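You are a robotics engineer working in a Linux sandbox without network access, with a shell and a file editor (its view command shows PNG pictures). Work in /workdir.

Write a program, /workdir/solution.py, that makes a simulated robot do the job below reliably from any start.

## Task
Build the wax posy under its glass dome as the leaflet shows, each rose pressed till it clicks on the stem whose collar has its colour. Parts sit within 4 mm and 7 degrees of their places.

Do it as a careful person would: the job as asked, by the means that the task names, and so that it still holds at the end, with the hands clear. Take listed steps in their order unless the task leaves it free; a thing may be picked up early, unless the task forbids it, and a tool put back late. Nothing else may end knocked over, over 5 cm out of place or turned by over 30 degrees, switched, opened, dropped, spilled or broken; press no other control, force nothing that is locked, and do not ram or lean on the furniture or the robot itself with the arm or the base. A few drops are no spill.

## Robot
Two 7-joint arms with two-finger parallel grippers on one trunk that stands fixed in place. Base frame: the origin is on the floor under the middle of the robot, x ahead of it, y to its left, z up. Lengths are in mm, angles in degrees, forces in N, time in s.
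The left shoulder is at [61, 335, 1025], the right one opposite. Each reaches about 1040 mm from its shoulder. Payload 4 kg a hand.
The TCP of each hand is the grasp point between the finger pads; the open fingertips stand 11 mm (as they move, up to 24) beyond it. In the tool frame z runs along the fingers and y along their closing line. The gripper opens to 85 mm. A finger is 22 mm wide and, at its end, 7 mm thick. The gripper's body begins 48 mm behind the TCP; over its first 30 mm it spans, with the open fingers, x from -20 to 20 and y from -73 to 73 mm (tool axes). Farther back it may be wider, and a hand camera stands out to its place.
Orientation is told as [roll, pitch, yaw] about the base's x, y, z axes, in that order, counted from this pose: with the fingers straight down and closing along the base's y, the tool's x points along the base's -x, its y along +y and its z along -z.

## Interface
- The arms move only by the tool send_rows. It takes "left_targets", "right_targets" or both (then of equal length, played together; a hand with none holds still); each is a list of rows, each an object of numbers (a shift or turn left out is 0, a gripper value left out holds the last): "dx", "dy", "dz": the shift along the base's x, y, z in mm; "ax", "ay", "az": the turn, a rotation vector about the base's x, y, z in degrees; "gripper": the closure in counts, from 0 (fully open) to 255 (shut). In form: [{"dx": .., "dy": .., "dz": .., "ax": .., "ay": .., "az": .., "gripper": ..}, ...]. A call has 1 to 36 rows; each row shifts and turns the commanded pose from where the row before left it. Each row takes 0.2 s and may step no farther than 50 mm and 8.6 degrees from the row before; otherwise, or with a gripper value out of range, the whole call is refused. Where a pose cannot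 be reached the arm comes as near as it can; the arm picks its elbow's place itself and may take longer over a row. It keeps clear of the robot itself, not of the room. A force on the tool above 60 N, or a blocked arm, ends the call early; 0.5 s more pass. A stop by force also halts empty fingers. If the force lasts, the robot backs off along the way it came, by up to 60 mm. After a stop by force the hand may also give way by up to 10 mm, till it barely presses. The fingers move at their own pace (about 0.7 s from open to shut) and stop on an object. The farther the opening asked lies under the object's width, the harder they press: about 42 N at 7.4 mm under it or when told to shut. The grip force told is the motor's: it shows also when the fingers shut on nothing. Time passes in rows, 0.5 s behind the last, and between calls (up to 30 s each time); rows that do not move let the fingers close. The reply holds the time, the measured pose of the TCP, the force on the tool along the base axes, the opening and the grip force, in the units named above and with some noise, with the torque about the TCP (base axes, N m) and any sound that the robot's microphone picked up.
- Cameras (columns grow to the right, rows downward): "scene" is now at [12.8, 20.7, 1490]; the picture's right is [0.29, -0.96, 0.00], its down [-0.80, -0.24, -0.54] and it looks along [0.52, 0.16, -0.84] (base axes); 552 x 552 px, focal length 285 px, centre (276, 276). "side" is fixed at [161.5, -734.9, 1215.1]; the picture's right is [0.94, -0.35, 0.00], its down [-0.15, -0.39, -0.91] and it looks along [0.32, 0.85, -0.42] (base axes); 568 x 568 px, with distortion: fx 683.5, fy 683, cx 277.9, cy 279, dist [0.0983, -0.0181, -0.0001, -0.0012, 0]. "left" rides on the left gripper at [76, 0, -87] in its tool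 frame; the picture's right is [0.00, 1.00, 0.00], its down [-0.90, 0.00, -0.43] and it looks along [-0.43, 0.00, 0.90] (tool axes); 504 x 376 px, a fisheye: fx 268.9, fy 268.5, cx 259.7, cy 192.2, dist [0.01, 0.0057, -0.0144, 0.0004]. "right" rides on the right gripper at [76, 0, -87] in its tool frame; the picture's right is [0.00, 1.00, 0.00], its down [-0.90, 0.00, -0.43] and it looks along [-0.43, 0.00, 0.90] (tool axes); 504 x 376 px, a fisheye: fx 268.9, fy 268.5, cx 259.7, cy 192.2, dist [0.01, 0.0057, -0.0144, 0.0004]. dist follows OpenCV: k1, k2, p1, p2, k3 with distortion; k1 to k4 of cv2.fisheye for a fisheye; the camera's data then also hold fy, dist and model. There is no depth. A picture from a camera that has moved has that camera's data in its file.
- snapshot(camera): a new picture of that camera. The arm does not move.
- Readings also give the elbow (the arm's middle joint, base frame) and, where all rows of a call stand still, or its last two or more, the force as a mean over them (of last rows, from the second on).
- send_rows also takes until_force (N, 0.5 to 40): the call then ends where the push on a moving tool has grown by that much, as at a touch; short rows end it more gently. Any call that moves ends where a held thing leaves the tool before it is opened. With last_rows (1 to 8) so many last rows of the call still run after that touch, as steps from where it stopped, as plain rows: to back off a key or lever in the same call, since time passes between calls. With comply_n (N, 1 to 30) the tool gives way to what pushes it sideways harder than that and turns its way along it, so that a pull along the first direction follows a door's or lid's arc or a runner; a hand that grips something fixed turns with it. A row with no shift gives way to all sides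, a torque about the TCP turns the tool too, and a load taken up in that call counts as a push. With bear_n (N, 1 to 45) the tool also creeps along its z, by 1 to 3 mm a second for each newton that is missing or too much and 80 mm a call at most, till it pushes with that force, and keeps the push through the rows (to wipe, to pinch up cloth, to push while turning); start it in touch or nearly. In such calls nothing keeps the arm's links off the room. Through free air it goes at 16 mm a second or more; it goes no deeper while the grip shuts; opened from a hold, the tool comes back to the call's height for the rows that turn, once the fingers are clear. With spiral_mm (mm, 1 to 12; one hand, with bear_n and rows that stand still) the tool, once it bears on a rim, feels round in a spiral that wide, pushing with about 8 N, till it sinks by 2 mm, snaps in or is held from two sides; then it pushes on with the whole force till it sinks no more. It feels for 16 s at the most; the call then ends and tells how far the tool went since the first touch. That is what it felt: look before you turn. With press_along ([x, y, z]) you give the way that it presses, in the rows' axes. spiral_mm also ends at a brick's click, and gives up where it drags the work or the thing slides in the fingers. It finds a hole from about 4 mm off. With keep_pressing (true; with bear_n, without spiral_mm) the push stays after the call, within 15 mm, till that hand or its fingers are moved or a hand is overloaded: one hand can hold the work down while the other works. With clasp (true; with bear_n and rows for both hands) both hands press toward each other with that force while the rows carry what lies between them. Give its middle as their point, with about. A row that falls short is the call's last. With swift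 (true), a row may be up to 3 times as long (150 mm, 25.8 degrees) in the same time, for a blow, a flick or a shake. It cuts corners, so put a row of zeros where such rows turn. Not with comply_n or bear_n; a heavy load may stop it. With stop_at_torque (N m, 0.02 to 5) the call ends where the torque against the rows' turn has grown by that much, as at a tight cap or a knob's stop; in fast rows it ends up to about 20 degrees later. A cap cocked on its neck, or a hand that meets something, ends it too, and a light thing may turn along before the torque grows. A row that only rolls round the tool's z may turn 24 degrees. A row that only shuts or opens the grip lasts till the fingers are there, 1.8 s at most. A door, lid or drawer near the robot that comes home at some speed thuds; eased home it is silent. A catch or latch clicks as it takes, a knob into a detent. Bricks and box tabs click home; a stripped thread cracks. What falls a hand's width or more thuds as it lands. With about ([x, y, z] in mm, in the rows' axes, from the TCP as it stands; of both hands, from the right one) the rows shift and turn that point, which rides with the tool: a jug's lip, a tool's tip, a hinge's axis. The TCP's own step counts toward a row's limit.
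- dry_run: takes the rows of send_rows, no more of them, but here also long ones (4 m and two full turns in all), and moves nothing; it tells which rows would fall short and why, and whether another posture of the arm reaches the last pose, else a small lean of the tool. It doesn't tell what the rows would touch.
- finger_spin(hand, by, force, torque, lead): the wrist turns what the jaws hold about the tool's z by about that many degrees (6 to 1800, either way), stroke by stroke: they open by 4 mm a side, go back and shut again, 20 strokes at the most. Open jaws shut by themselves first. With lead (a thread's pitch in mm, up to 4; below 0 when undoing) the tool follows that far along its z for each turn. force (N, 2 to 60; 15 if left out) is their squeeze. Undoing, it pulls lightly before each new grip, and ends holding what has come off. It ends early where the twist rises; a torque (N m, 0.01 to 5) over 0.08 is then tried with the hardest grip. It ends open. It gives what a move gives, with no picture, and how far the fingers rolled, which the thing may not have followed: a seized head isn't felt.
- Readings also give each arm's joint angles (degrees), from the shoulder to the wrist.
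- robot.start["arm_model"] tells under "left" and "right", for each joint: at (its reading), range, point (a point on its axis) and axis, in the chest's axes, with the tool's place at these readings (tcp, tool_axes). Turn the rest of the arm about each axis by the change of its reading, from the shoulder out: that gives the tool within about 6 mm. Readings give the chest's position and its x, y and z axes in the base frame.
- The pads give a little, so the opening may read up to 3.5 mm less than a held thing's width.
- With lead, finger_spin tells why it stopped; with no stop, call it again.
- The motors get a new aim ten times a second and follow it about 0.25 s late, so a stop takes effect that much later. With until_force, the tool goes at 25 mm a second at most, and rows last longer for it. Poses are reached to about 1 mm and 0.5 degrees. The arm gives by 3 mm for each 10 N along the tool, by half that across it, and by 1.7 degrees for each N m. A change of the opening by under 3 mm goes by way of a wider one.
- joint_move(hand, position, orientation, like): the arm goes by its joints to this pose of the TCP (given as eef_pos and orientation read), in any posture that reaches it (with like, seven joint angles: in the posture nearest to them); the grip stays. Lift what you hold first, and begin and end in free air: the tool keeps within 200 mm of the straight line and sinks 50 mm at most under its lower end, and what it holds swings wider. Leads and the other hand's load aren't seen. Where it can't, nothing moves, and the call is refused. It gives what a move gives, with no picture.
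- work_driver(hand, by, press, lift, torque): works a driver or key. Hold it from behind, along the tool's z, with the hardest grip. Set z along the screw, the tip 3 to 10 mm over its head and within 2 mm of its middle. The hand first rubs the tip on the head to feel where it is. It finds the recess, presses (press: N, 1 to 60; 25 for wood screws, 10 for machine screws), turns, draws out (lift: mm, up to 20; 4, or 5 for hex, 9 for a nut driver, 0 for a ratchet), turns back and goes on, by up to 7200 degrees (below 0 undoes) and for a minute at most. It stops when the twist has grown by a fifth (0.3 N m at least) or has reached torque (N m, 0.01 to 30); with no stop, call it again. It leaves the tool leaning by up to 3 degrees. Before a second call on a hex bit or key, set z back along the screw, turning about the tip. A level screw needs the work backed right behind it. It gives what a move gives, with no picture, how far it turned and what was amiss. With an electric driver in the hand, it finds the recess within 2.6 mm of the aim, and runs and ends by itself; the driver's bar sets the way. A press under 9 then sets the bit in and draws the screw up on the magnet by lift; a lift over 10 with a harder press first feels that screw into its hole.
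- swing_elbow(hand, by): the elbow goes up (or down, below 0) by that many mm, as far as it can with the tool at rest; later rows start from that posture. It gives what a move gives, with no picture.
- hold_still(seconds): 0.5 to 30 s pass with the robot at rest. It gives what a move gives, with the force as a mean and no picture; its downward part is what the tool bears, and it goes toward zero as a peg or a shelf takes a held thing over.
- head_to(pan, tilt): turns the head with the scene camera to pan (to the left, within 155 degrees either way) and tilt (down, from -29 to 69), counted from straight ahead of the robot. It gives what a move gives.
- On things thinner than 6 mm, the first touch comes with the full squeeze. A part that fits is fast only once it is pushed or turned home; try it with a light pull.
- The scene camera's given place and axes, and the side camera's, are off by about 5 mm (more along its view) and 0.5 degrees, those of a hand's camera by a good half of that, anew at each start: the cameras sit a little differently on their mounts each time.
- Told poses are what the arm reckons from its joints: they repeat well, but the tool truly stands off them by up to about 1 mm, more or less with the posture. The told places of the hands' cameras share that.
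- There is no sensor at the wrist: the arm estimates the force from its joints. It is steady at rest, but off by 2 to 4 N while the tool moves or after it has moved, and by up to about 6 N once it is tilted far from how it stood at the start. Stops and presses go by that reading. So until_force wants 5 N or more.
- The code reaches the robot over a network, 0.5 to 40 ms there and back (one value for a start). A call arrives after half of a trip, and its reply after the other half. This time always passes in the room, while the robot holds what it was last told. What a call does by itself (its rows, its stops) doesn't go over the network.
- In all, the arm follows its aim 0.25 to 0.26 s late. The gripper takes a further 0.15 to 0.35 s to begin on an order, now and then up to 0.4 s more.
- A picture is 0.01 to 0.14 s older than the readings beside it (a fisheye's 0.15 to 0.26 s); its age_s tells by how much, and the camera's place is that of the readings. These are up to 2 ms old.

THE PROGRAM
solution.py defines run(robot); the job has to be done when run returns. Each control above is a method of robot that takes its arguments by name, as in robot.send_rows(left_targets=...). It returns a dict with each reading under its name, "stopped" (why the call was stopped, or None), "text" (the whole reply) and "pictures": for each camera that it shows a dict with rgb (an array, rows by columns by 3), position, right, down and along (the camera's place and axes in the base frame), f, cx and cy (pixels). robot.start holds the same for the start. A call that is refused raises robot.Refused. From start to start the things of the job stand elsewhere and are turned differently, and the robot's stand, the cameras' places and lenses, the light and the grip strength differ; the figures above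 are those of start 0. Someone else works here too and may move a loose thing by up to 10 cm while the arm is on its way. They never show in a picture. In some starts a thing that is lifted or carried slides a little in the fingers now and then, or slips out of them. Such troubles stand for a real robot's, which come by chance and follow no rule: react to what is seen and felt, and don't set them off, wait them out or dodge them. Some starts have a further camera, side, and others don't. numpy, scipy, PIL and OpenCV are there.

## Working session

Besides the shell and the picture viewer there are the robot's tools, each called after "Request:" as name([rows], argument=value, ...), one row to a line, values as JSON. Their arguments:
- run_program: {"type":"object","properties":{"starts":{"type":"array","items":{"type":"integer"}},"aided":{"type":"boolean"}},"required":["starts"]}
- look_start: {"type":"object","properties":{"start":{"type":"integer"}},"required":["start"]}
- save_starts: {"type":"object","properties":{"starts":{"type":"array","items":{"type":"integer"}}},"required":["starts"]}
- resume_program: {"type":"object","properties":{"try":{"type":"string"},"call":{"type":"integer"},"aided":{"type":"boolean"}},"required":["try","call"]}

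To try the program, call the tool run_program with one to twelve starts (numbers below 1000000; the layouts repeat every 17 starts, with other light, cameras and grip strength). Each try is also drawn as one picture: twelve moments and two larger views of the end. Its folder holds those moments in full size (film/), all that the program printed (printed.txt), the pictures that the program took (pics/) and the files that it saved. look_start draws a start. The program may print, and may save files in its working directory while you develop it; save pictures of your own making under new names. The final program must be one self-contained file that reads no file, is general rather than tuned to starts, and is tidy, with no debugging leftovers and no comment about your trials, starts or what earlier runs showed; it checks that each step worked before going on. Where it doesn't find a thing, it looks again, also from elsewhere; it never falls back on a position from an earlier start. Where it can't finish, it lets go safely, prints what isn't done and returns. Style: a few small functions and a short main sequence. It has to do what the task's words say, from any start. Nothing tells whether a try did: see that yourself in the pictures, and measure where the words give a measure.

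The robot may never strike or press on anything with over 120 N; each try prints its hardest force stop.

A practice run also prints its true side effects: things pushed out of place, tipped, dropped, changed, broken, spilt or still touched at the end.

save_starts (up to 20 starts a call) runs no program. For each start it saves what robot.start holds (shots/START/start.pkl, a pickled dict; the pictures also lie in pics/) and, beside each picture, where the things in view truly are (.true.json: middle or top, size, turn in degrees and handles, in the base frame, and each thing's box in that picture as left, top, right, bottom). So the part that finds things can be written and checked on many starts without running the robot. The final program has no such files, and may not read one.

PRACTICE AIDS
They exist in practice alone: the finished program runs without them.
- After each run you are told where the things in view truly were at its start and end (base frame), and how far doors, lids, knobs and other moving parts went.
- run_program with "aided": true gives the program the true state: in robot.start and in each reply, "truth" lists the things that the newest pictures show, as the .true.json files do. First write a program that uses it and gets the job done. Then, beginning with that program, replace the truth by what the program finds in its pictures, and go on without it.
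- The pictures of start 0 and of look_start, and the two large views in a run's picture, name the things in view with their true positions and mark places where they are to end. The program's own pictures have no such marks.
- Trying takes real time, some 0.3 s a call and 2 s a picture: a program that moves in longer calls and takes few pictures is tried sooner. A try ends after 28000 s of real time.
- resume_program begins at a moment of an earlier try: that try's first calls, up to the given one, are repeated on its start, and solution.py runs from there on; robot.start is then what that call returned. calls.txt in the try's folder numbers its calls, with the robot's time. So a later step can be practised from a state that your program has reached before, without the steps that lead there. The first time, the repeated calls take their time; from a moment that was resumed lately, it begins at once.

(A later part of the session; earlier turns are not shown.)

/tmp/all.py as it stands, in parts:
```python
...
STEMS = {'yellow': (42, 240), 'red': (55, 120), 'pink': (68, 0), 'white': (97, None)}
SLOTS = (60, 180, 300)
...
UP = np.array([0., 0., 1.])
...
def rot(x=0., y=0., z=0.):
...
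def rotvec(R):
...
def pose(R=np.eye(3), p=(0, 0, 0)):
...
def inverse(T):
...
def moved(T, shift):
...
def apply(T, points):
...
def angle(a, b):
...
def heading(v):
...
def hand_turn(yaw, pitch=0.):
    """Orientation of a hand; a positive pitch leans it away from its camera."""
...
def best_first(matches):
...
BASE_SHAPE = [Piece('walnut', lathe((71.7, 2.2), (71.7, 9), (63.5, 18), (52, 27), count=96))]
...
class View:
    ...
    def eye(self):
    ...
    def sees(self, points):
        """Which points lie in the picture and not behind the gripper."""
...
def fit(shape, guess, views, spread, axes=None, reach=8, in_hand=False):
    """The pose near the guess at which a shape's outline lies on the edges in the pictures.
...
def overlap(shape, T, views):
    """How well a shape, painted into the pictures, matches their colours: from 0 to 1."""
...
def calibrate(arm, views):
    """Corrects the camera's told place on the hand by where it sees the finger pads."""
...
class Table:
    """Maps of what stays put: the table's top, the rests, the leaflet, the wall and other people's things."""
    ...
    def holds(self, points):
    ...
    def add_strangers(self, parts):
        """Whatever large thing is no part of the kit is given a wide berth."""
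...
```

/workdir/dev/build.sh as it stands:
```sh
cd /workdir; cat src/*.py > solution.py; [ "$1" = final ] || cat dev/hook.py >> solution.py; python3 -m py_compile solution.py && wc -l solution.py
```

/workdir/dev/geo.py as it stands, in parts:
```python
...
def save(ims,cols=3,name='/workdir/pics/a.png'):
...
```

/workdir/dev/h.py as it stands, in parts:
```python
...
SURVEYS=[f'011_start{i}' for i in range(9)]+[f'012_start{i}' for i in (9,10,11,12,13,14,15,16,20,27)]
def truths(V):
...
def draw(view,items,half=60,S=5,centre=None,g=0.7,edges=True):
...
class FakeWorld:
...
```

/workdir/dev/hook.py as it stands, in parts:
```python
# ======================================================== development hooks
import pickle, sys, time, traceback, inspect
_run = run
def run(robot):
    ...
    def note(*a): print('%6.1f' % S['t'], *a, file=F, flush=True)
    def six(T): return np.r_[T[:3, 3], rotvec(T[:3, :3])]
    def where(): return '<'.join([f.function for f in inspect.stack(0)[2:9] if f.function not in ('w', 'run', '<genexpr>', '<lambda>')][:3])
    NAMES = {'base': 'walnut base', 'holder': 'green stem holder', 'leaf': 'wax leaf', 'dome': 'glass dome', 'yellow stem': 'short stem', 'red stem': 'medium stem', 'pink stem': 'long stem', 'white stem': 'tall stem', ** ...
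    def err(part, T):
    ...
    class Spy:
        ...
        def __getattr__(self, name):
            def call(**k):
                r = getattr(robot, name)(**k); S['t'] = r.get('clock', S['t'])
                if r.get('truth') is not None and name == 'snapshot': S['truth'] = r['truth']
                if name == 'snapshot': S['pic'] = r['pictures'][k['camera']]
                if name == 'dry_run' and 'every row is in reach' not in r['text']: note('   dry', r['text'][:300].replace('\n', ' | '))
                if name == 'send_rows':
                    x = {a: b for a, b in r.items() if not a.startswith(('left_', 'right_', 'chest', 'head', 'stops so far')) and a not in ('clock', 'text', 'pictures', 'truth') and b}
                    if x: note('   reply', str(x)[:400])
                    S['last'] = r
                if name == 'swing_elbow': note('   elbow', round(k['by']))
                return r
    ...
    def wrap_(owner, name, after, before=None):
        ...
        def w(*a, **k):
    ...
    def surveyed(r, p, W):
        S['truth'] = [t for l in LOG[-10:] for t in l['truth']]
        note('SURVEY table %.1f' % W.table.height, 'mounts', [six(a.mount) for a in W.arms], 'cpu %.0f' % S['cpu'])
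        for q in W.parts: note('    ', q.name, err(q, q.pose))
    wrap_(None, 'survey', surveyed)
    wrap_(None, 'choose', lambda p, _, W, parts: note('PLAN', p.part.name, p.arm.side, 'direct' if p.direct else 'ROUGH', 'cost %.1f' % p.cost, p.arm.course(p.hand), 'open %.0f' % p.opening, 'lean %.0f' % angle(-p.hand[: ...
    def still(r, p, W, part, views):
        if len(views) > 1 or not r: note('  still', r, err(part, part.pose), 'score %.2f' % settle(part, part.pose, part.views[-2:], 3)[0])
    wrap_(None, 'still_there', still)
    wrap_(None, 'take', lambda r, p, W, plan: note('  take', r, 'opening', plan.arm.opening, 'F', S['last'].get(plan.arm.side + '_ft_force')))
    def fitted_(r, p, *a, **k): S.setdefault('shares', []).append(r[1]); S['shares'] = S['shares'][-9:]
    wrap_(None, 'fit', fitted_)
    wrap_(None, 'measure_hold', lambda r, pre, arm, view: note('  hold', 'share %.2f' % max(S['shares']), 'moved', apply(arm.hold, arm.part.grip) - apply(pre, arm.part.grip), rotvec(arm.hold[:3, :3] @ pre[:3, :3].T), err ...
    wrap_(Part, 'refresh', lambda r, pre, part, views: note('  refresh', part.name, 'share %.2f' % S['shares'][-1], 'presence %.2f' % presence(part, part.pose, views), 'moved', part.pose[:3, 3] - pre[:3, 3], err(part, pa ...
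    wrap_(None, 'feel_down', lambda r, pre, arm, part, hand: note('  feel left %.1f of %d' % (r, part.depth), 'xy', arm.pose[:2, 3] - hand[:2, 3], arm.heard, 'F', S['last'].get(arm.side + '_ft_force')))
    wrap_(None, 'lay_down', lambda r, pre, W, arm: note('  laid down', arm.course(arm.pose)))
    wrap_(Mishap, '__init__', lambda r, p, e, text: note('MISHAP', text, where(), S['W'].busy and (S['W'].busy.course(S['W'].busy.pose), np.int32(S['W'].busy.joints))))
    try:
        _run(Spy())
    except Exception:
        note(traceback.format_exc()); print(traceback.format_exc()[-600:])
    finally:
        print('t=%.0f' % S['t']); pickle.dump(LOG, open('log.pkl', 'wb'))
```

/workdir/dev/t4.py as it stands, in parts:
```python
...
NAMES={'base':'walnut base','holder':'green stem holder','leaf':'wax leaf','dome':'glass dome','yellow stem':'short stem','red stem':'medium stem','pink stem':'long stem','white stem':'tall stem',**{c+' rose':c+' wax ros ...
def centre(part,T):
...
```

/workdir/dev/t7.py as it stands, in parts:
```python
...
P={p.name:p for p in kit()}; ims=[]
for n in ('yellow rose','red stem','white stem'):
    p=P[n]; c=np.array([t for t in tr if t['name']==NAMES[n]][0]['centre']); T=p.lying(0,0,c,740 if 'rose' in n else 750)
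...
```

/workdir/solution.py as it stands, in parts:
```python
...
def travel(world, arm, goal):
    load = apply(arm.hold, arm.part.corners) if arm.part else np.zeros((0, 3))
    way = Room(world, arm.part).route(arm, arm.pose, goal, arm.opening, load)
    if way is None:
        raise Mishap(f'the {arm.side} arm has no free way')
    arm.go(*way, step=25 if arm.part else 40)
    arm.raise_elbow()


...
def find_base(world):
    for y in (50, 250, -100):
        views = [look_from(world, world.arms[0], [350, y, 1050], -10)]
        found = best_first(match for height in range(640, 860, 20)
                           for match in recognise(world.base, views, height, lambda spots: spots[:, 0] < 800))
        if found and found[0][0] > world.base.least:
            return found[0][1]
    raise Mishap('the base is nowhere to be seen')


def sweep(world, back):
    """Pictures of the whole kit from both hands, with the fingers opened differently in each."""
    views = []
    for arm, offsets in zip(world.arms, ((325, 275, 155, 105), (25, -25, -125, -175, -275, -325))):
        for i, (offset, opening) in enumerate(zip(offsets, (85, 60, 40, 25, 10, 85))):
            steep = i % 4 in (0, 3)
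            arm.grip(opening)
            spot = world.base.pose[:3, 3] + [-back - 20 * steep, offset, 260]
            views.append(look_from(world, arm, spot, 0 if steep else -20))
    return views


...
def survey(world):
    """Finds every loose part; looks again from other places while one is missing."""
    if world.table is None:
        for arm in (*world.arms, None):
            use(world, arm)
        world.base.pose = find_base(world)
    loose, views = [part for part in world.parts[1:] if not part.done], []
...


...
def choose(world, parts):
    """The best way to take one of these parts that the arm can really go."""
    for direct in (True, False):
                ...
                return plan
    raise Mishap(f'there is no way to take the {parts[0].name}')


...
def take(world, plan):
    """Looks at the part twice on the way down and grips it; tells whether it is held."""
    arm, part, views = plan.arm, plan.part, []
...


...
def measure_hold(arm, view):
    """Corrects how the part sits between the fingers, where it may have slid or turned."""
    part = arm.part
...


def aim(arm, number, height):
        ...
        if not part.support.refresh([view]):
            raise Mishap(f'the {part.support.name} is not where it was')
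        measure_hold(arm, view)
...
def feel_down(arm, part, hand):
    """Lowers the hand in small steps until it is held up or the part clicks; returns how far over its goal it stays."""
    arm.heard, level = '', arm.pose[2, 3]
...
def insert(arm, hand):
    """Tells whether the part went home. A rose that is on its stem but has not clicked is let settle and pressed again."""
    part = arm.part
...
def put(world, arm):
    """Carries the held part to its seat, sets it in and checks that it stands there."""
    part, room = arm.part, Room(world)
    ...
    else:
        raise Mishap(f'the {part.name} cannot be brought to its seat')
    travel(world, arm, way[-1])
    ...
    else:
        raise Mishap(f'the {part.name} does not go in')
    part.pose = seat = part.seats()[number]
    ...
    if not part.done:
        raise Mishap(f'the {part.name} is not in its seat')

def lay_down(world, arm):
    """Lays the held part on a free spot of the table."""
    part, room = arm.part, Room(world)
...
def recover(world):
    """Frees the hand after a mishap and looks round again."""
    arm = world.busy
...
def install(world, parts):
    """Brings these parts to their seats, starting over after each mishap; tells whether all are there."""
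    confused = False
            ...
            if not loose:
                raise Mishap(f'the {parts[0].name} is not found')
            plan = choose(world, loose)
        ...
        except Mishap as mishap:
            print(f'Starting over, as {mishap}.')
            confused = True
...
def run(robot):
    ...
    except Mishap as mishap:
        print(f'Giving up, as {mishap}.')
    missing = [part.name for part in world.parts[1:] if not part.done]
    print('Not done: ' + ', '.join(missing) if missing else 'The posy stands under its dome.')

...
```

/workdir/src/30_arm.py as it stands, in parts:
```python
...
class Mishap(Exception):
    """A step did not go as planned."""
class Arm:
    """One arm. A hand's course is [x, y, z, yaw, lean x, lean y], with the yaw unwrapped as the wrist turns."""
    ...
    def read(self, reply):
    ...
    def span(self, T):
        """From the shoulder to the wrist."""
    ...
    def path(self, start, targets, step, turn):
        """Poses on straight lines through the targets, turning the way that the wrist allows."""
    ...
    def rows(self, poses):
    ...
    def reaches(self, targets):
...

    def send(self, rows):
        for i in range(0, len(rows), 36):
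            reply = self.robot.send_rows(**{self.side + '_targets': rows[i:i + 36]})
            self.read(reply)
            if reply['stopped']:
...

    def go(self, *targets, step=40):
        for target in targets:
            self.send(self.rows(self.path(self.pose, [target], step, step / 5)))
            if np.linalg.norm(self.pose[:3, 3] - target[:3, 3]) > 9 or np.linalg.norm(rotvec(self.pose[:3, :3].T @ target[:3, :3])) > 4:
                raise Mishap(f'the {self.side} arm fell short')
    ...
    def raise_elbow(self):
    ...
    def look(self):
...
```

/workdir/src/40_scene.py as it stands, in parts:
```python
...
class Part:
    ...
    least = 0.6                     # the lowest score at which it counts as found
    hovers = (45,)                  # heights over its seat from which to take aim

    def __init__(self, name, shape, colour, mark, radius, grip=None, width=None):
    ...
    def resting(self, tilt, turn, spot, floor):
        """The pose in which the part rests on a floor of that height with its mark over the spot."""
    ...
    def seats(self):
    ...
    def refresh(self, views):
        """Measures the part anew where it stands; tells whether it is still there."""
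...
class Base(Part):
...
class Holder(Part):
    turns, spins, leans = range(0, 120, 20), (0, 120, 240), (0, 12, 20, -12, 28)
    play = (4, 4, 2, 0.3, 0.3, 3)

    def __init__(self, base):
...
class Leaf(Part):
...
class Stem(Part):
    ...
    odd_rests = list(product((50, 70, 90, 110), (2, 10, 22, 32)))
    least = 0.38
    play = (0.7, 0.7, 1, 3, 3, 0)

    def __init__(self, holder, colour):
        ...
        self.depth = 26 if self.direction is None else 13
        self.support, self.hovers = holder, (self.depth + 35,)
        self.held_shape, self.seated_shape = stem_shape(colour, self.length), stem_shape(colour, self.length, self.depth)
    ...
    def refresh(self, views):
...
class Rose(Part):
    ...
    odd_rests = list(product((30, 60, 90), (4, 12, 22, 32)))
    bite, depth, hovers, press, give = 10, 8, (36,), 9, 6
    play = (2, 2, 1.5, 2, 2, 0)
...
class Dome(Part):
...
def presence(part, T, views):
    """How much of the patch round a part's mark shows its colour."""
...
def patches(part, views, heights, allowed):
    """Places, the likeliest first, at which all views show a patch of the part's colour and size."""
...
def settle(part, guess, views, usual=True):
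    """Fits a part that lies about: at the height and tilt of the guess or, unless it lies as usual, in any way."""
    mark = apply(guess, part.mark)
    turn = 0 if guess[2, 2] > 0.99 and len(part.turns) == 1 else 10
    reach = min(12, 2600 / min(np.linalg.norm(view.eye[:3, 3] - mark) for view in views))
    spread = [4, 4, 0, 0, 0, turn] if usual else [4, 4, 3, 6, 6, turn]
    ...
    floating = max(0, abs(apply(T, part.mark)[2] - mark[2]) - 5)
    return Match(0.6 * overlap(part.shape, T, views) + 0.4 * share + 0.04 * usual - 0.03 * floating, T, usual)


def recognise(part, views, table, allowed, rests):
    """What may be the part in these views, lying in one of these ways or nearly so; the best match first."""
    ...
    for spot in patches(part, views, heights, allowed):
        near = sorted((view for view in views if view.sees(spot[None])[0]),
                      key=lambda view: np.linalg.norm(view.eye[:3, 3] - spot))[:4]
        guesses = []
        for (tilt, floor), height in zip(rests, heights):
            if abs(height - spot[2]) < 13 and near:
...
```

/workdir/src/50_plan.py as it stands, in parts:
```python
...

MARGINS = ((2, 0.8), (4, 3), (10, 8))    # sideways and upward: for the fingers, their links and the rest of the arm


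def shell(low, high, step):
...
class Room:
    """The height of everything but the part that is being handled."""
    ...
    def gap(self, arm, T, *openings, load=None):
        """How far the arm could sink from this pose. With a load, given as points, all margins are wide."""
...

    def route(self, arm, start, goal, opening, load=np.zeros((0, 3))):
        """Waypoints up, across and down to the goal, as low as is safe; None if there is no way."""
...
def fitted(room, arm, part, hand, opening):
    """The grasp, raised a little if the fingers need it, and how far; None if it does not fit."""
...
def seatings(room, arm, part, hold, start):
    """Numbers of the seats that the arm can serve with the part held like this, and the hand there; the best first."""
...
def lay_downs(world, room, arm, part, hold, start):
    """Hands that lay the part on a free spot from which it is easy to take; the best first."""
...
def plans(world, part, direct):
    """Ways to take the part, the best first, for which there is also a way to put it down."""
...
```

```bash
cd /workdir && python3 - <<'EOF'
s=open('src/30_arm.py').read()
s=s.replace('''    def send(self, rows):
        for i in range(0, len(rows), 36):
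            reply = self.robot.send_rows(**{self.side + '_targets': rows[i:i + 36]})
''','''    def send(self, rows, **guard):
        for i in range(0, len(rows), 36):
            reply = self.robot.send_rows(**{self.side + '_targets': rows[i:i + 36]}, **guard)
''')
s=s.replace('''    def go(self, *targets, step=40):
        for target in targets:
            self.send(self.rows(self.path(self.pose, [target], step, step / 5)))
''','''    def go(self, *targets, step=40, **guard):
        for target in targets:
            self.send(self.rows(self.path(self.pose, [target], step, step / 5)), **guard)
''')
open('src/30_arm.py','w').write(s)
s=open('src/40_scene.py').read()
s=s.replace('''    hovers = (45,)                  # heights over its seat from which to take aim
''','''    hovers = (90, 45)               # heights over its seat from which to measure first the hold and then the seat
    slack = (2.5, .7, 2.5, 1.5, 4, 2)   # how far it may shift and turn in the fingers, in the tool's axes
''')
s=s.replace("self.support, self.hovers = holder, (self.depth + 35,)","self.support, self.hovers = holder, (min(150, 2.2 * self.length), self.depth + 30)")
s=s.replace('''    least = 0.38
''','''    least, slack = 0.38, (.8, .7, 2.5, 1.5, 4, 2)
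''')
s=s.replace("bite, depth, hovers, press, give = 10, 8, (36,), 9, 6","bite, depth, hovers, press, give = 10, 8, (60, 36), 9, 6")
s=s.replace('''    play = (4, 4, 2, 0.3, 0.3, 3)
''','''    odd_rests, hovers = [(0, 10), (0, 20), (0, 27)], (60, 35)
    play = (4, 4, 2, 0.3, 0.3, 3)
''')
open('src/40_scene.py','w').write(s)
s=open('src/50_plan.py').read()
s=s.replace('''for the fingers, their links and the rest of the arm
''','''for the fingers, their links and the rest of the arm
NOTHING = np.zeros((0, 3))
''').replace("load=np.zeros((0, 3))","load=NOTHING")
s=s.replace('''    def route(self''','''    def spacious(self, arm, T):
        """The nearest pose, higher up or nearer to the robot, at which the open hand has room."""
        options = [moved(T, [-back, 0, 0]) for back in range(0, 140, 20)]
        options = [moved(option, max(0, 5 - self.gap(arm, option, 85, load=NOTHING)) * UP) for option in options]
        return min(options, key=lambda option: np.linalg.norm(option - T))

    def route(self''')
open('src/50_plan.py','w').write(s)
EOF
cat > src/60_job.py <<'EOF'
# ---------------------------------------------------------------- looking round

class World:
    def __init__(self, robot):
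        self.arms = [Arm(robot, 'left'), Arm(robot, 'right')]
        self.busy = self.table = None
        self.base, leaves = Base(), []
        holder = Holder(self.base)
        leaves += [Leaf(holder, leaves) for _ in SLOTS]
        stems = [Stem(holder, colour) for colour in STEMS]
        self.steps = [[holder], leaves, *([part] for part in stems + [*map(Rose, stems, STEMS), Dome(self.base)])]
        self.parts = [self.base] + sum(self.steps, [])


def travel(world, arm, goal):
    load = apply(arm.hold, arm.part.corners) if arm.part else NOTHING
    way = Room(world, arm.part).route(arm, arm.pose, goal, arm.opening, load)
    if way is None:
        raise Mishap(f'the {arm.side} arm has no free way')
    arm.go(*way, step=25 if arm.part else 40)
    arm.raise_elbow()


def use(world, arm):
    """Clears the air over the table for this arm, or of both arms."""
    if world.busy not in (None, arm):
        if world.table:
            travel(world, world.busy, world.busy.parking)
        else:
            world.busy.go(moved(world.busy.pose, max(0, 1030 - world.busy.pose[2, 3]) * UP), world.busy.parking)
            world.busy.raise_elbow()
    world.busy = arm


def look_from(world, arm, spot, pitch=0):
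    """A picture from over the table, with the camera as nearly on the robot's side as the wrist allows."""
    use(world, arm)
    yaw = heading(arm.span(pose(hand_turn(0, pitch), spot))) + 25 * arm.sign
    goal = pose(hand_turn(yaw if yaw * arm.sign > 0 else 0, pitch), spot)
    if world.table:
        travel(world, arm, Room(world).spacious(arm, goal))
    else:
        arm.go(goal)
    return arm.look()


def find_base(world):
    for y in (50, 250, -100):
        views = [look_from(world, world.arms[0], [350, y, 1050], -10)]
        found = best_first(match for height in range(640, 860, 20)
                           for match in recognise(world.base, views, height, lambda spots: spots[:, 0] < 800, Base.rests))
        if found and found[0].score > world.base.least:
            return found[0].pose
    raise Mishap('the base is nowhere to be seen')


def sweep(world, back):
    """Pictures of the whole kit from both hands, with the fingers opened differently in each."""
    views = []
    for arm, offsets in zip(world.arms, ((325, 275, 155, 105), (25, -25, -125, -175, -275, -325))):
        for i, (offset, opening) in enumerate(zip(offsets, (85, 60, 40, 25, 10, 85))):
            steep = i % 4 in (0, 3)
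            arm.grip(opening)
            spot = world.base.pose[:3, 3] + [-back - 20 * steep, offset, 260]
            views.append(look_from(world, arm, spot, 0 if steep else -20))
    return views


def find(world, part, views, rests, near=lambda spots: True):
    """Notes where the views show the part, leaving out the places of the other parts of its colour."""
    def allowed(spots):
        free = world.table.holds(spots) & near(spots)
        for other in world.parts:
            if other.pose is not None and other.colour == part.colour:
                free &= np.linalg.norm(spots - apply(other.pose, other.mark), axis=1) > 20
        return free

    part.pose = None
    for match in recognise(part, views, world.table.height, allowed, rests):
        if match.score > part.least and allowed(apply(match.pose, [part.mark]))[0]:
            part.score, part.pose, part.doubtful = match.score, match.pose, not match.usual
            return


def survey(world):
    """Finds every loose part; looks again from other places while one is missing."""
    if world.table is None:
        for arm in (*world.arms, None):
            use(world, arm)
        world.base.pose = find_base(world)
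    loose, views = [part for part in world.parts[1:] if not part.done], []
    for back in (50, 130, 10):
        views += sweep(world, back)
        if world.table is None:
            for arm in world.arms:
                calibrate(arm, [view for view in views if view.arm is arm])
            for reach in (16, 8):
                world.base.pose = fit(BASE_SHAPE, world.base.pose, views, [9, 9, 9, 0, 0, 0], reach=reach)[0]
        world.table = Table(views, world.base.pose)
        for part in loose:
            part.pose = None
        for part in loose:
            find(world, part, views, part.rests)
            if part.pose is None:
                find(world, part, views, part.rests + part.odd_rests)
        world.table.add_strangers(world.parts)
        if all(part.pose is not None for part in loose):
            return


def inspect(world, part):
    """Looks for the part from three sides, close over the place where it was last seen."""
    mark = apply(part.pose, part.mark)
    arm = min(world.arms, key=lambda arm: abs(arm.shoulder[1] - mark[1]) - 200 * (arm is world.busy))
    use(world, arm)
    travel(world, arm, Room(world).spacious(arm, arm.pose))
    arm.grip(85)
    views = [look_from(world, arm, np.maximum(mark + offset, [290, -999, 0]))
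             for offset in ([-30, 65, 105], [-90, 0, 105], [-30, -65, 105])]
    find(world, part, views, part.rests + part.odd_rests, lambda spots: np.linalg.norm(spots - mark, axis=1) < 150)
    part.doubtful = False


# ---------------------------------------------------------------- taking a part

def choose(world, parts):
    """The best way to take one of these parts that the arm can really go."""
    for direct in (True, False):
        ways = merge(*(plans(world, part, direct) for part in parts), key=lambda way: way[0].cost)
        for plan, waypoints in islice(ways, 25):
            use(world, plan.arm)
            if plan.arm.reaches(waypoints):
                return plan
    raise Mishap(f'there is no way to take the {parts[0].name}')


def still_there(part, view):
    """Measures the part once more; tells whether it lies as it was thought to."""
    score, T, _ = settle(part, part.pose, [view])
    if score > 0.75 * part.score:
        part.pose = T
    return score > 0.75 * part.score


def take(world, plan):
    """Looks at the part twice on the way down and grips it; tells whether it is held."""
    arm, part = plan.arm, plan.part
    local, part.doubtful = inverse(part.pose) @ plan.hand, True
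    arm.grip(plan.opening)
    travel(world, arm, moved(plan.hand, 70 * UP))
    if not still_there(part, arm.look()):
        return False
    arm.go(moved(part.pose @ local, 30 * UP), step=20)
    grasp = still_there(part, arm.look()) and fitted(Room(world, part), arm, part, part.pose @ local, plan.opening)
    if not grasp:
        return False
    arm.go(moved(grasp[0], 25 * UP), grasp[0], step=15, until_force=15)
    hold = inverse(arm.pose) @ part.pose
    arm.grip(0)
    if abs(arm.opening - part.width) < 3.5 or not plan.direct and arm.opening > 3:
        arm.part, arm.hold, arm.held_at, part.pose = part, hold, arm.opening, None
    else:
        let_go(arm, plan.opening, 70)
    return arm.part is part


def let_go(arm, opening, rise):
    arm.part = None
    arm.grip(opening)
    arm.go(moved(arm.pose, rise * UP), step=20)


# ---------------------------------------------------------------- putting it in its seat

PROBES = ((0, 0), (0, 0), (2, 0), (-2, 0), (0, 2), (0, -2), (3.5, 0), (-3.5, 0))


def measure_hold(arm, view):
    """Corrects how the part sits between the fingers, where it may have slid or turned."""
    part = arm.part
    pivot = pose(p=apply(arm.hold, part.grip))
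    step = 260 / np.linalg.norm(part.corners - part.grip, axis=1).max()
    fits = []
    for n in range(-4, 5):
        guess = pivot @ pose(rot(y=n * step)) @ inverse(pivot) @ arm.hold
        T, share = fit(part.held_shape, guess, [view], part.slack, pivot, in_hand=True)
        fits.append((share - 0.015 * abs(n), T))
    share, T = best_first(fits)[0]
    if share > 0.45:
        arm.hold = T


def has_slid(arm, view):
    part = arm.part
    grip = apply(arm.hold, part.grip)
    T, share = fit(part.seated_shape, arm.hold, [view], part.slack, pose(p=grip), in_hand=True)
    return share > 0.3 and np.linalg.norm(apply(T, part.grip) - grip) > 2


def aim(arm, number):
    """Measures the hold from high up, against the table, and the seat from close by; returns the hand's goal."""
    part = arm.part
    for height in part.hovers:
        for _ in range(3):
            arm.go(moved(part.seats()[number] @ inverse(arm.hold), height * UP), step=20)
            view, before = arm.look(), arm.hold
            if not part.support.refresh([view]):
                raise Mishap(f'the {part.support.name} is not where it was')
            if height == part.hovers[0] or isinstance(part, Dome):
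                measure_hold(arm, view)
            if angle(before[:3, 2], arm.hold[:3, 2]) < 3:
                break
    return part.seats()[number] @ inverse(arm.hold)


def feel_down(arm, part, hand):
    """Lowers the hand in small steps until it is held up or the part clicks; returns how far over its goal it stays."""
    arm.heard, level = '', arm.pose[2, 3]
    while level > hand[2, 3] - part.press and arm.pose[2, 3] - level < part.give and 'snap' not in arm.heard:
        arm.send([{'dz': -2.5}])
        level -= 2.5
    reached = arm.pose[2, 3]
    arm.send([{'dz': 0.8 * max(0, reached - level)}])
    return reached - hand[2, 3]


def insert(arm, hand):
    """Tells whether the part went home. A rose that is on its stem but has not clicked is let settle and pressed again."""
    part = arm.part
    arm.go(moved(hand, (part.depth + 9) * UP), moved(hand, (part.depth + 3) * UP), step=20)
    entered = feel_down(arm, part, hand) < part.depth - 4.5
    for _ in range(2):
        if entered and part.press and 'snap' not in arm.heard:
            arm.grip(part.width + 9)
            arm.go(moved(hand, 2 * UP))
            arm.grip(0)
            feel_down(arm, part, hand)
    return 'snap' in arm.heard if part.press else entered and not has_slid(arm, arm.look())


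def put(world, arm):
    """Carries the held part to its seat, sets it in and checks that it stands there."""
    part, room = arm.part, Room(world)
    for _, number, hand in seatings(room, arm, part, arm.hold, arm.pose)[:6]:
        way = room.route(arm, arm.pose, moved(hand, part.hovers[0] * UP), arm.opening, apply(arm.hold, part.corners))
        if way and arm.reaches(way + [hand]):
            break
    else:
        raise Mishap(f'the {part.name} cannot be brought to its seat')
    travel(world, arm, way[-1])
    for probe in PROBES:
        hand = aim(arm, number)
        if insert(arm, moved(hand, rot(z=heading(hand[:3, 0])) @ [*probe, 0])):
            break
        arm.go(moved(arm.pose, (part.depth + 10) * UP), step=10)
    else:
        raise Mishap(f'the {part.name} does not go in')
    part.pose = seat = part.seats()[number]
    let_go(arm, part.width + 9, 40)
    views = [arm.look()]
    part.done = (part.refresh(views) and presence(part, part.pose, views) > 0.3
                 and np.linalg.norm(apply(part.pose, part.mark) - apply(seat, part.mark)) < 8)
    if not part.done:
        raise Mishap(f'the {part.name} is not in its seat')


def lay_down(world, arm):
    """Lays the held part on a free spot of the table."""
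    part, room = arm.part, Room(world)
    for hand in islice(lay_downs(world, room, arm, part, arm.hold, arm.pose), 12):
        way = room.route(arm, arm.pose, moved(hand, 25 * UP), arm.opening, apply(arm.hold, part.corners))
        if way and arm.reaches(way + [hand]):
            travel(world, arm, way[-1])
            feel_down(arm, part, moved(hand, part.press * UP))
            break
    part.pose = arm.pose @ arm.hold
    let_go(arm, arm.opening + 12, 70)


# ---------------------------------------------------------------- the job

def recover(world):
    """Frees the hand after a mishap and looks round again."""
    arm = world.busy
    if arm.part and arm.opening > arm.held_at - 5:
        lay_down(world, arm)
    else:
        let_go(arm, arm.opening + 5, 40)
    survey(world)


def install_one(world, parts):
    for part in parts:
        if part.pose is not None and part.doubtful:
            inspect(world, part)
    found = [part for part in parts if part.pose is not None]
    if not found:
        raise Mishap(f'the {parts[0].name} is not found')
    plan = choose(world, found)
    if take(world, plan):
        (put if plan.direct else lay_down)(world, plan.arm)


def install(world, parts):
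    """Brings these parts to their seats, starting over after each mishap; tells whether all are there."""
    confused = False
    for _ in range(10 * len(parts)):
        try:
            if confused:
                recover(world)
            confused = False
            install_one(world, [part for part in parts if not part.done])
        except Mishap as mishap:
            print(f'Starting over, as {mishap}.')
            confused = True
        if all(part.done for part in parts):
            return True
    return False


def run(robot):
    world = World(robot)
    try:
        survey(world)
        all(install(world, parts) for parts in world.steps)
        use(world, None)
    except Mishap as mishap:
        print(f'Giving up, as {mishap}.')
    missing = [part.name for part in world.parts[1:] if not part.done]
    print('Not done: ' + ', '.join(missing) if missing else 'The posy stands under its dome.')
EOF
python3 - <<'EOF'
s=open('/workdir/dev/hook.py').read()
s=s.replace("import pickle, sys, time, traceback, inspect","import pickle, sys, time, traceback, inspect as inspect_\nMAX_MISHAPS, MAX_T = 4, 1500")
s=s.replace("inspect.stack(0)","inspect_.stack(0)")
s=s.replace("'chest', 'head', 'stops so far')","'chest', 'head', 'stops so far', 'left joints', 'right joints')")
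s=s.replace("r = getattr(robot, name)(**k); S['t']","if S['t'] > MAX_T or S['n'] > MAX_MISHAPS: raise KeyboardInterrupt\n                r = getattr(robot, name)(**k); S['t']")
s=s.replace("for q in W.parts: note('    ', q.name, err(q, q.pose))","""for q in W.parts:
            if not q.done: note('    ', q.name, '%.2f' % q.score, 'ODD' if q.doubtful else '', err(q, q.pose))""")
a=s.index("    def still(r"); b=s.index("    wrap_(None, 'take'")
s=s[:a]+"""    wrap_(None, 'settle', lambda r, p, *a, **k: S.__setitem__('score', r[0]))
    wrap_(None, 'still_there', lambda r, pre, part, view: note('  still', r, 'score %.2f/%.2f' % (S['score'], part.score), 'moved', apply(part.pose, part.mark) - apply(pre, part.mark), err(part, part.pose)), lambda part, view: part.pose)
    wrap_(None, 'inspect', lambda r, pre, W, part: note('INSPECT', part.name, 'score %.2f' % part.score, err(part, part.pose), 'cpu %.0f' % S['cpu']))
    wrap_(None, 'has_slid', lambda r, pre, arm, view: note('  slid', r, 'share %.2f' % S['shares'][-1], apply(S['T'], arm.part.grip) - apply(arm.hold, arm.part.grip), rotvec(S['T'][:3, :3] @ arm.hold[:3, :3].T), err(arm.part, view.hand @ arm.hold)))
"""+s[b:]
s=s.replace("S['shares'] = S['shares'][-9:]","S['shares'] = S['shares'][-9:]; S['T'] = r[0]")
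s=s.replace("lambda r, p, e, text: note('MISHAP'","lambda r, p, e, text: S.__setitem__('n', S['n'] + 1) or note('MISHAP'")
s=s.replace("    except Exception:\n","    except KeyboardInterrupt:\n        print('ABORTED')\n    except Exception:\n")
open('/workdir/dev/hook.py','w').write(s)
EOF
cat > dev/t14.py <<'EOF'
# survey recognition on stored surveys
exec(open('/workdir/dev/t4.py').read().split("if __name__")[0])
for a in sys.argv[1:]:
    W=FakeWorld(); V=load(SURVEYS[int(a)]); tr=truths(V); V=[v for v in V if v.tag=='survey']; t0=time.process_time()
    for A in {v.arm for v in V}: calibrate(A,[v for v in V if v.arm is A])
    W.base.pose=pose(p=np.array([t for t in tr if t['name']=='walnut base'][0]['centre'])-13*UP); W.table=Table(V,W.base.pose); out=[]
    for p in W.parts[1:]:
        find(W,p,V,p.rests); odd=''
        if p.pose is None: find(W,p,V,p.rests+p.odd_rests); odd='2'
        n=''.join(w[0] for w in p.name.split())
        if p.pose is None: out.append(n+' NONE'); continue
        t=min((t for t in tr if t['name']==NAMES[p.name]),key=lambda t:np.linalg.norm(centre(p,p.pose)-t['centre'])); e=np.linalg.norm(centre(p,p.pose)-t['centre'])
        out.append('%s%s %.2f%s%s'%(n,odd,p.score,'*' if p.doubtful else '',' E%.0f t%d/%d'%(e,angle(p.pose[:3,2],UP),t['tilt']) if e>2 or abs(angle(p.pose[:3,2],UP)-t['tilt'])>4 else ''))
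    print(a,'%.0fs'%(time.process_time()-t0),' | '.join(out),flush=True)
EOF
export OMP_NUM_THREADS=1; (python3 dev/t14.py 0 1 2 3 4 5 6 7 8 > /tmp/o1 2>&1 & python3 dev/t14.py 9 10 11 12 13 14 15 16 17 18 > /tmp/o2 2>&1; wait); cat /tmp/o1 /tmp/o2
```

```text
0 20s h 0.87 E2 t0/0 | l 0.88 | l 0.87 E3 t72/73 | l 0.78 | ys 0.62 | rs 0.55 E2 t0/0 | ps 0.68 | ws 0.71 | yr 0.85 E13 t60/0 | rr 0.95 E2 t0/0 | pr 1.00 E2 t0/0 | wr 0.94 | d 0.93
1 18s h 0.93 | l 0.97 | l 0.92 E3 t72/73 | l 0.87 E2 t72/73 | ys 0.56 | rs 0.46 | ps 0.58 | ws 0.64 | yr 0.69 E3 t0/0 | rr 0.97 | pr 0.97 | wr 0.99 | d 0.90
2 18s h 0.85 E2 t0/0 | l 0.96 | l 0.90 | l 0.80 | ys 0.59 | rs 0.59 | ps 0.68 | ws 0.69 | yr 0.93 | rr 0.97 | pr 1.00 | wr 0.91 | d 0.86 E2 t0/0
3 21s h 0.86 | l 0.95 | l 0.90 | l 0.80 E4 t73/79 | ys 0.59 | rs 0.58 E2 t0/0 | ps 0.59 E2 t0/0 | ws 0.68 | yr 0.95 E3 t0/0 | rr 0.95 | pr 0.98 | wr 0.92 E13 t60/0 | d 0.86 E2 t0/0
4 18s h 0.96 | l 0.96 | l 0.95 | l 0.85 | ys 0.67 | rs 0.53 | ps 0.65 | ws 0.76 | yr 0.92 | rr 0.97 | pr 0.96 | wr 0.96 | d 0.93 E2 t0/0
5 13s h 1.00 | l 0.95 | l 0.95 | l 0.93 | ys 0.65 | rs 0.60 | ps 0.70 | ws 0.72 | yr 0.93 E2 t0/0 | rr 0.96 E2 t0/0 | pr 0.99 | wr 0.98 | d 0.93
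6 19s h 1.00 | l 0.94 | l 0.88 E4 t72/73 | l 0.80* E3 t82/85 | ys 0.58 E3 t0/0 | rs 0.56 | ps 0.64 | ws 0.71 E2 t0/0 | yr 0.93 | rr 0.98 | pr 0.93 | wr 0.99 | d 0.92
7 16s h 0.98 | l 0.91 | l 0.90 | l 0.82* E4 t96/81 | ys 0.65 | rs 0.51 | ps 0.64 | ws 0.74 | yr 0.92 | rr 0.97 | pr 0.99 | wr 0.96 | d 0.90
8 16s h 0.98 | l 0.96 | l 0.93 | l 0.83* E9 t69/88 | ys 0.64 | rs 0.62 | ps 0.70 | ws 0.73 | yr 0.90 | rr 0.94 | pr 0.97 | wr 0.96 | d 0.91
9 22s h 0.99 | l 0.88 | l 0.83 E5 t73/85 | l 0.72* E3 t62/60 | ys 0.63 | rs 0.65 | ps 0.68 | ws 0.71 E2 t0/0 | yr 0.91 E9 t60/0 | rr 0.99 | pr 0.99 | wr 0.93 | d 0.92
10 19s h 0.88 | l 0.89 | l 0.88 E2 t72/73 | l 0.87 | ys 0.63 | rs 0.60 | ps 0.66 | ws 0.70 | yr 0.86 | rr 0.94 | pr 0.98 | wr 0.99 | d 0.78 E3 t0/0
11 14s h 1.00 | l 0.94 | l 0.94 | l 0.93 | ys 0.65 | rs 0.56 | ps 0.66 | ws 0.70 | yr 0.91 | rr 0.98 | pr 0.99 | wr 0.96 | d 0.89
12 17s h 0.97 | l 0.92 | l 0.92 | l 0.87 E3 t72/73 | ys 0.58 | rs 0.56 | ps 0.64 | ws 0.67 | yr 0.82 | rr 0.92 | pr 1.00 | wr 0.98 | d 0.90
13 14s h 0.95 | l 0.96 | l 0.94 | l 0.86* | ys 0.62 | rs 0.50 | ps 0.62 | ws 0.75 | yr 0.90 | rr 0.95 | pr 0.98 | wr 0.99 | d 0.89
14 15s h 0.95 | l 0.95 E2 t72/73 | l 0.94 | l 0.93 | ys 0.61 | rs 0.48 | ps 0.60 | ws 0.66 | yr 0.87 E9 t60/0 | rr 0.96 | pr 0.95 | wr 0.96 | d 0.92
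15 17s h 0.95 | l 0.94 | l 0.94 | l 0.87 | ys 0.65 | rs 0.53 | ps 0.68 | ws 0.69 | yr 0.92 | rr 0.96 | pr 0.96 E2 t0/0 | wr 0.94 | d 0.81
16 21s h 0.86 | l 0.95 | l 0.94 | l 0.85* E5 t72/73 | ys 0.67 | rs 0.59 | ps 0.71 | ws 0.76 | yr 0.91 | rr 0.91 | pr 0.86 | wr 0.96 | d 0.83
17 20s h 0.92 | l 0.94 | l 0.85 | l 0.85* E2 t76/79 | ys 0.64 | rs 0.65 | ps 0.68 | ws 0.73 | yr 0.96 E2 t0/0 | rr 0.95 | pr 0.98 | wr 0.93 E13 t60/0 | d 0.79 E2 t0/0
18 17s h 0.97 | l 0.90 | l 0.88 | l 0.74 E2 t72/73 | ys 0.60 | rs 0.58 | ps 0.63 | ws 0.65 | yr 0.91 | rr 0.94 | pr 0.99 | wr 0.99 | d 0.90
```

```bash
cd /workdir && cat > dev/t15.py <<'EOF'
exec(open('/workdir/dev/t4.py').read().split("if __name__")[0])
ims=[]
for a,name in ((0,'yellow rose'),(3,'white rose'),(9,'yellow rose'),(17,'white rose')):
    W=FakeWorld(); V=load(SURVEYS[int(a)]); tr=truths(V); V=[v for v in V if v.tag=='survey']
    for A in {v.arm for v in V}: calibrate(A,[v for v in V if v.arm is A])
    p=[q for q in W.parts if q.name==name][0]; t=[t for t in tr if t['name']==NAMES[name]][0]; c=np.array(t['centre'],float)
    near=sorted((v for v in V if v.sees(c[None])[0]),key=lambda v:np.linalg.norm(v.eye[:3,3]-c))[:4]
    hs=[apply(p.resting(tilt,0,UP,740+fl),p.mark)[2] for tilt,fl in p.rests]
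    print(a,t['centre'],'heights',np.round(hs),'spots',[s.round() for s in patches(p,V,hs,lambda s:np.linalg.norm(s-c,axis=1)<40)])
    m=settle(p,pose(p=c-17*UP),near); print('  upright',m.score,m.pose[:3,3],overlap(p.shape,m.pose,near))
    F=recognise(p,V,740,lambda s:np.linalg.norm(s-c,axis=1)<40,p.rests); print('  best',F[0].score,apply(F[0].pose,p.mark),angle(F[0].pose[:3,2],UP),overlap(p.shape,F[0].pose,near))
    for v in near[:3]: ims.append(draw(v,[(p.shape,m.pose)],half=30,S=4,edges=False))
    for v in near[:3]: ims.append(draw(v,[(p.shape,F[0].pose)],half=30,S=4,edges=False))
save(ims,6)
EOF
python3 dev/t15.py
```

```text
0 [499.0, -200.0, 757.0] heights [763. 773. 757. 767.] spots [array([ 498., -200.,  767.]), array([ 497., -180.,  773.])]
  upright 0.8474390914370087 [ 501.79 -200.89  740.  ] 0.7499871382106171
  best 0.8500619005684882 [ 505.69 -201.74  757.  ] 60.00000000073853 0.7440425615535409
3 [679.0, -256.0, 757.0] heights [763. 773. 757. 767.] spots [array([ 686., -257.,  757.])]
  upright 0.8961353777798929 [ 680.79 -255.92  740.  ] 0.8541223432481784
  best 0.9206991248698564 [ 686.43 -257.48  757.  ] 60.000000000115385 0.8330801017334485
9 [551.0, -274.0, 757.0] heights [763. 773. 757. 767.] spots [array([ 550., -274.,  763.])]
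  upright 0.9001216410806514 [ 550.06 -274.65  740.  ] 0.8085360684677524
  best 0.9084286787722089 [ 553.34 -276.28  757.  ] 60.00000000086148 0.809699971866725
17 [679.0, -256.0, 757.0] heights [763. 773. 757. 767.] spots [array([ 684., -258.,  757.])]
  upright 0.9151195063999629 [ 680.06 -257.14  740.  ] 0.8786875494262948
  best 0.9339311390836554 [ 685.51 -258.88  757.  ] 60.00000000025756 0.8301630095838701
```

View /workdir/pics/a.png

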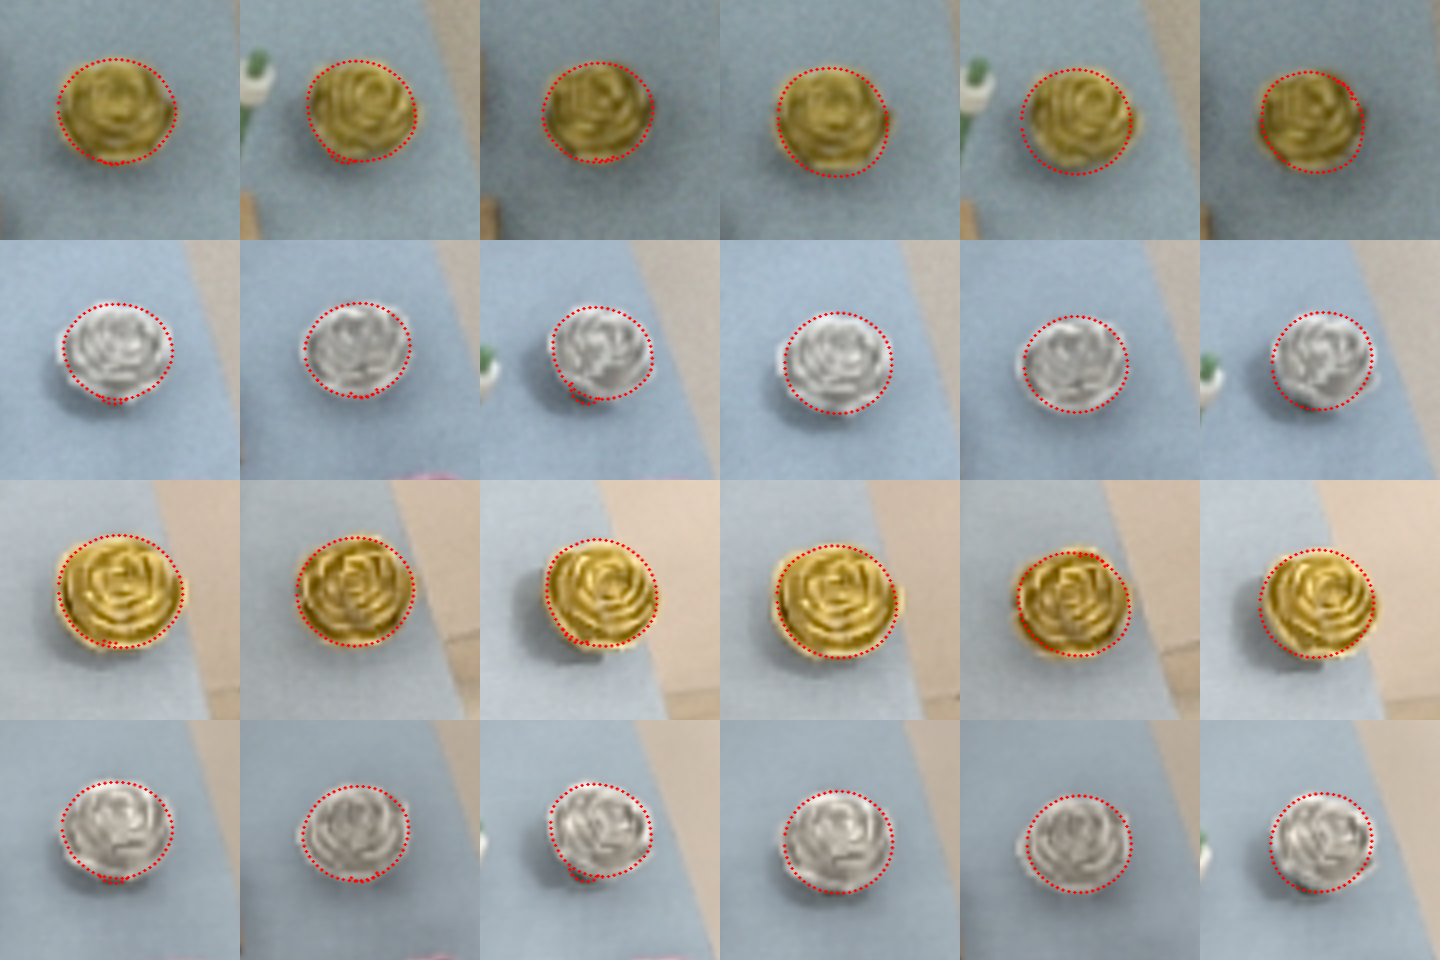

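```bash
cd /workdir && python3 - <<'EOF'
s=open('src/40_scene.py').read()
s=s.replace('''        near = sorted((view for view in views if view.sees(spot[None])[0]),
                      key=lambda view: np.linalg.norm(view.eye[:3, 3] - spot))[:4]
        guesses = []
''','''        near, guesses = telling(views, spot), []
''')
s=s.replace('''def recognise(''','''def telling(views, spot):
    """Up to four views that show the spot from close by and from different sides."""
    ways = {view: view.eye[:3, 3] - spot for view in views if view.sees(spot[None])[0]}
    chosen = sorted(ways, key=lambda view: np.linalg.norm(ways[view]))[:1]
    while len(chosen) < min(4, len(ways)):
        chosen.append(max(ways, key=lambda view: min(angle(ways[view], ways[other]) for other in chosen)
                          / np.linalg.norm(ways[view]) ** 3))
    return chosen


def recognise(''')
s=s.replace("+ 0.04 * usual - 0.03 * floating, T, usual)","+ 0.03 * usual + 0.03 * upright - 0.03 * floating, T, usual)")
s=s.replace('''    turn = 0 if guess[2, 2] > 0.99 and len(part.turns) == 1 else 10
''','''    turn = 0 if upright and len(part.turns) == 1 else 10
''').replace("    mark = apply(guess, part.mark)\n    turn","    mark, upright = apply(guess, part.mark), guess[2, 2] > 0.99\n    turn")
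open('src/40_scene.py','w').write(s)
EOF
export OMP_NUM_THREADS=1; (python3 dev/t14.py 0 1 2 3 4 5 6 7 8 > /tmp/o1 2>&1 & python3 dev/t14.py 9 10 11 12 13 14 15 16 17 18 > /tmp/o2 2>&1; wait); cat /tmp/o1 /tmp/o2 | sed 's/ E2 t[0-9]*\/[0-9]*//g'
```

```text
0 21s h 0.89 | l 0.86 | l 0.82 E3 t72/73 | l 0.77 | ys 0.64 | rs 0.59 | ps 0.72 | ws 0.67 | yr 0.84 E3 t0/0 | rr 0.94 | pr 0.98 | wr 0.96 | d 0.95
1 19s h 0.95 | l 0.92 | l 0.91 | l 0.87 E3 t72/73 | ys 0.59* E3 t0/0 | rs 0.52 | ps 0.62 | ws 0.62 | yr 0.71 E3 t0/0 | rr 0.98 | pr 0.99 | wr 0.99 | d 0.92
2 17s h 0.88 | l 0.92 | l 0.87 | l 0.85 | ys 0.61 | rs 0.62 | ps 0.69 | ws 0.66 | yr 0.94 | rr 0.96 | pr 1.01 | wr 0.93 | d 0.88
3 21s h 0.88 | l 0.92 | l 0.88 | l 0.79* | ys 0.61 | rs 0.62 E3 t0/0 | ps 0.67 | ws 0.66 | yr 0.97 E3 t0/0 | rr 0.96 | pr 0.97 | wr 0.84 | d 0.88
4 18s h 0.95 | l 0.94 | l 0.91 | l 0.84 | ys 0.69 | rs 0.58 | ps 0.68 | ws 0.74 | yr 0.94 | rr 0.98 | pr 0.98 | wr 0.98 | d 0.95
5 13s h 1.02 | l 0.94 | l 0.93 | l 0.90 | ys 0.67 | rs 0.63 | ps 0.72 | ws 0.72 | yr 0.94 | rr 0.98 | pr 1.00 | wr 1.00 | d 0.95
6 19s h 0.96 | l 0.92 | l 0.89 E3 t72/73 | l 0.79* E3 t82/85 | ys 0.60 E3 t0/0 | rs 0.59 | ps 0.65 | ws 0.67 | yr 0.93 | rr 0.97 | pr 0.88 | wr 1.00 | d 0.89
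7 17s h 1.01 | l 0.91 | l 0.89 | l 0.80* E4 t97/81 | ys 0.67 | rs 0.52 | ps 0.66 | ws 0.71 | yr 0.94 | rr 0.99 | pr 1.00 | wr 0.98 | d 0.91
8 16s h 1.00 | l 0.89 | l 0.88 | l 0.81* E3 t63/88 | ys 0.66 | rs 0.66 | ps 0.71 | ws 0.70 | yr 0.90 | rr 0.96 | pr 0.94 | wr 0.98 | d 0.91
9 25s h 1.01 | l 0.85* | l 0.81 E6 t73/85 | l 0.71* E4 t61/60 | ys 0.65 | rs 0.64 | ps 0.69 | ws 0.67 E3 t0/0 | yr 0.89 | rr 0.99 | pr 1.01 | wr 0.92 | d 0.94
10 22s h 0.90 | l 0.87 | l 0.85 | l 0.83 | ys 0.65 | rs 0.61 | ps 0.67 | ws 0.65 | yr 0.88 | rr 0.96 | pr 1.00 | wr 0.94 | d 0.80 E3 t0/0
11 14s h 1.02 | l 0.94 | l 0.92 | l 0.92 | ys 0.62 | rs 0.60 | ps 0.69 | ws 0.66 | yr 0.93 | rr 1.00 | pr 1.00 | wr 0.98 | d 0.91
12 18s h 1.00 | l 0.91 | l 0.87 | l 0.86 E3 t72/73 | ys 0.60 | rs 0.59 | ps 0.64 | ws 0.62 | yr 0.81 | rr 0.94 | pr 0.99 | wr 1.00 | d 0.92
13 14s h 0.97 | l 0.93 | l 0.92 | l 0.79* | ys 0.64 | rs 0.54 | ps 0.67 | ws 0.72 | yr 0.92 | rr 0.97 | pr 1.00 | wr 1.01 | d 0.91
14 14s h 0.98 | l 0.89 | l 0.88 | l 0.87 | ys 0.59 | rs 0.51 | ps 0.58 | ws 0.63 | yr 0.81 | rr 0.96 | pr 0.97 | wr 0.96 | d 0.94
15 19s h 0.97 | l 0.90 | l 0.87 | l 0.86 | ys 0.67 | rs 0.58 | ps 0.70 | ws 0.67 | yr 0.94 | rr 0.98 | pr 0.98 | wr 0.96 | d 0.83
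16 21s h 0.90 | l 0.92 | l 0.91 | l 0.81* | ys 0.69 | rs 0.64 | ps 0.72 | ws 0.72 | yr 0.93 | rr 0.93 | pr 0.85 | wr 0.98 | d 0.85
17 20s h 0.94 | l 0.93 | l 0.93 | l 0.85* | ys 0.66 | rs 0.68 | ps 0.70 | ws 0.71 | yr 0.98 | rr 0.95 | pr 0.99 | wr 0.86 | d 0.81
18 16s h 0.99 | l 0.86 | l 0.86 | l 0.73 | ys 0.60 | rs 0.59 | ps 0.66 | ws 0.62 | yr 0.93 | rr 0.96 | pr 1.01 | wr 0.95 | d 0.92
```

```bash
cd /workdir && python3 - <<'EOF'
s=open('src/60_job.py').read()
s=s.replace('''            part.score, part.pose, part.doubtful = match.score, match.pose, not match.usual
''','''            part.score, part.pose = match.score, match.pose
            part.doubtful = not match.usual or match.pose[2, 2] < 0.9 and match.score < 0.87
''')
open('src/60_job.py','w').write(s)
EOF
sh dev/build.sh && python3 -c "import ast;ast.parse(open('solution.py').read())"
```

```text
1365 solution.py
```

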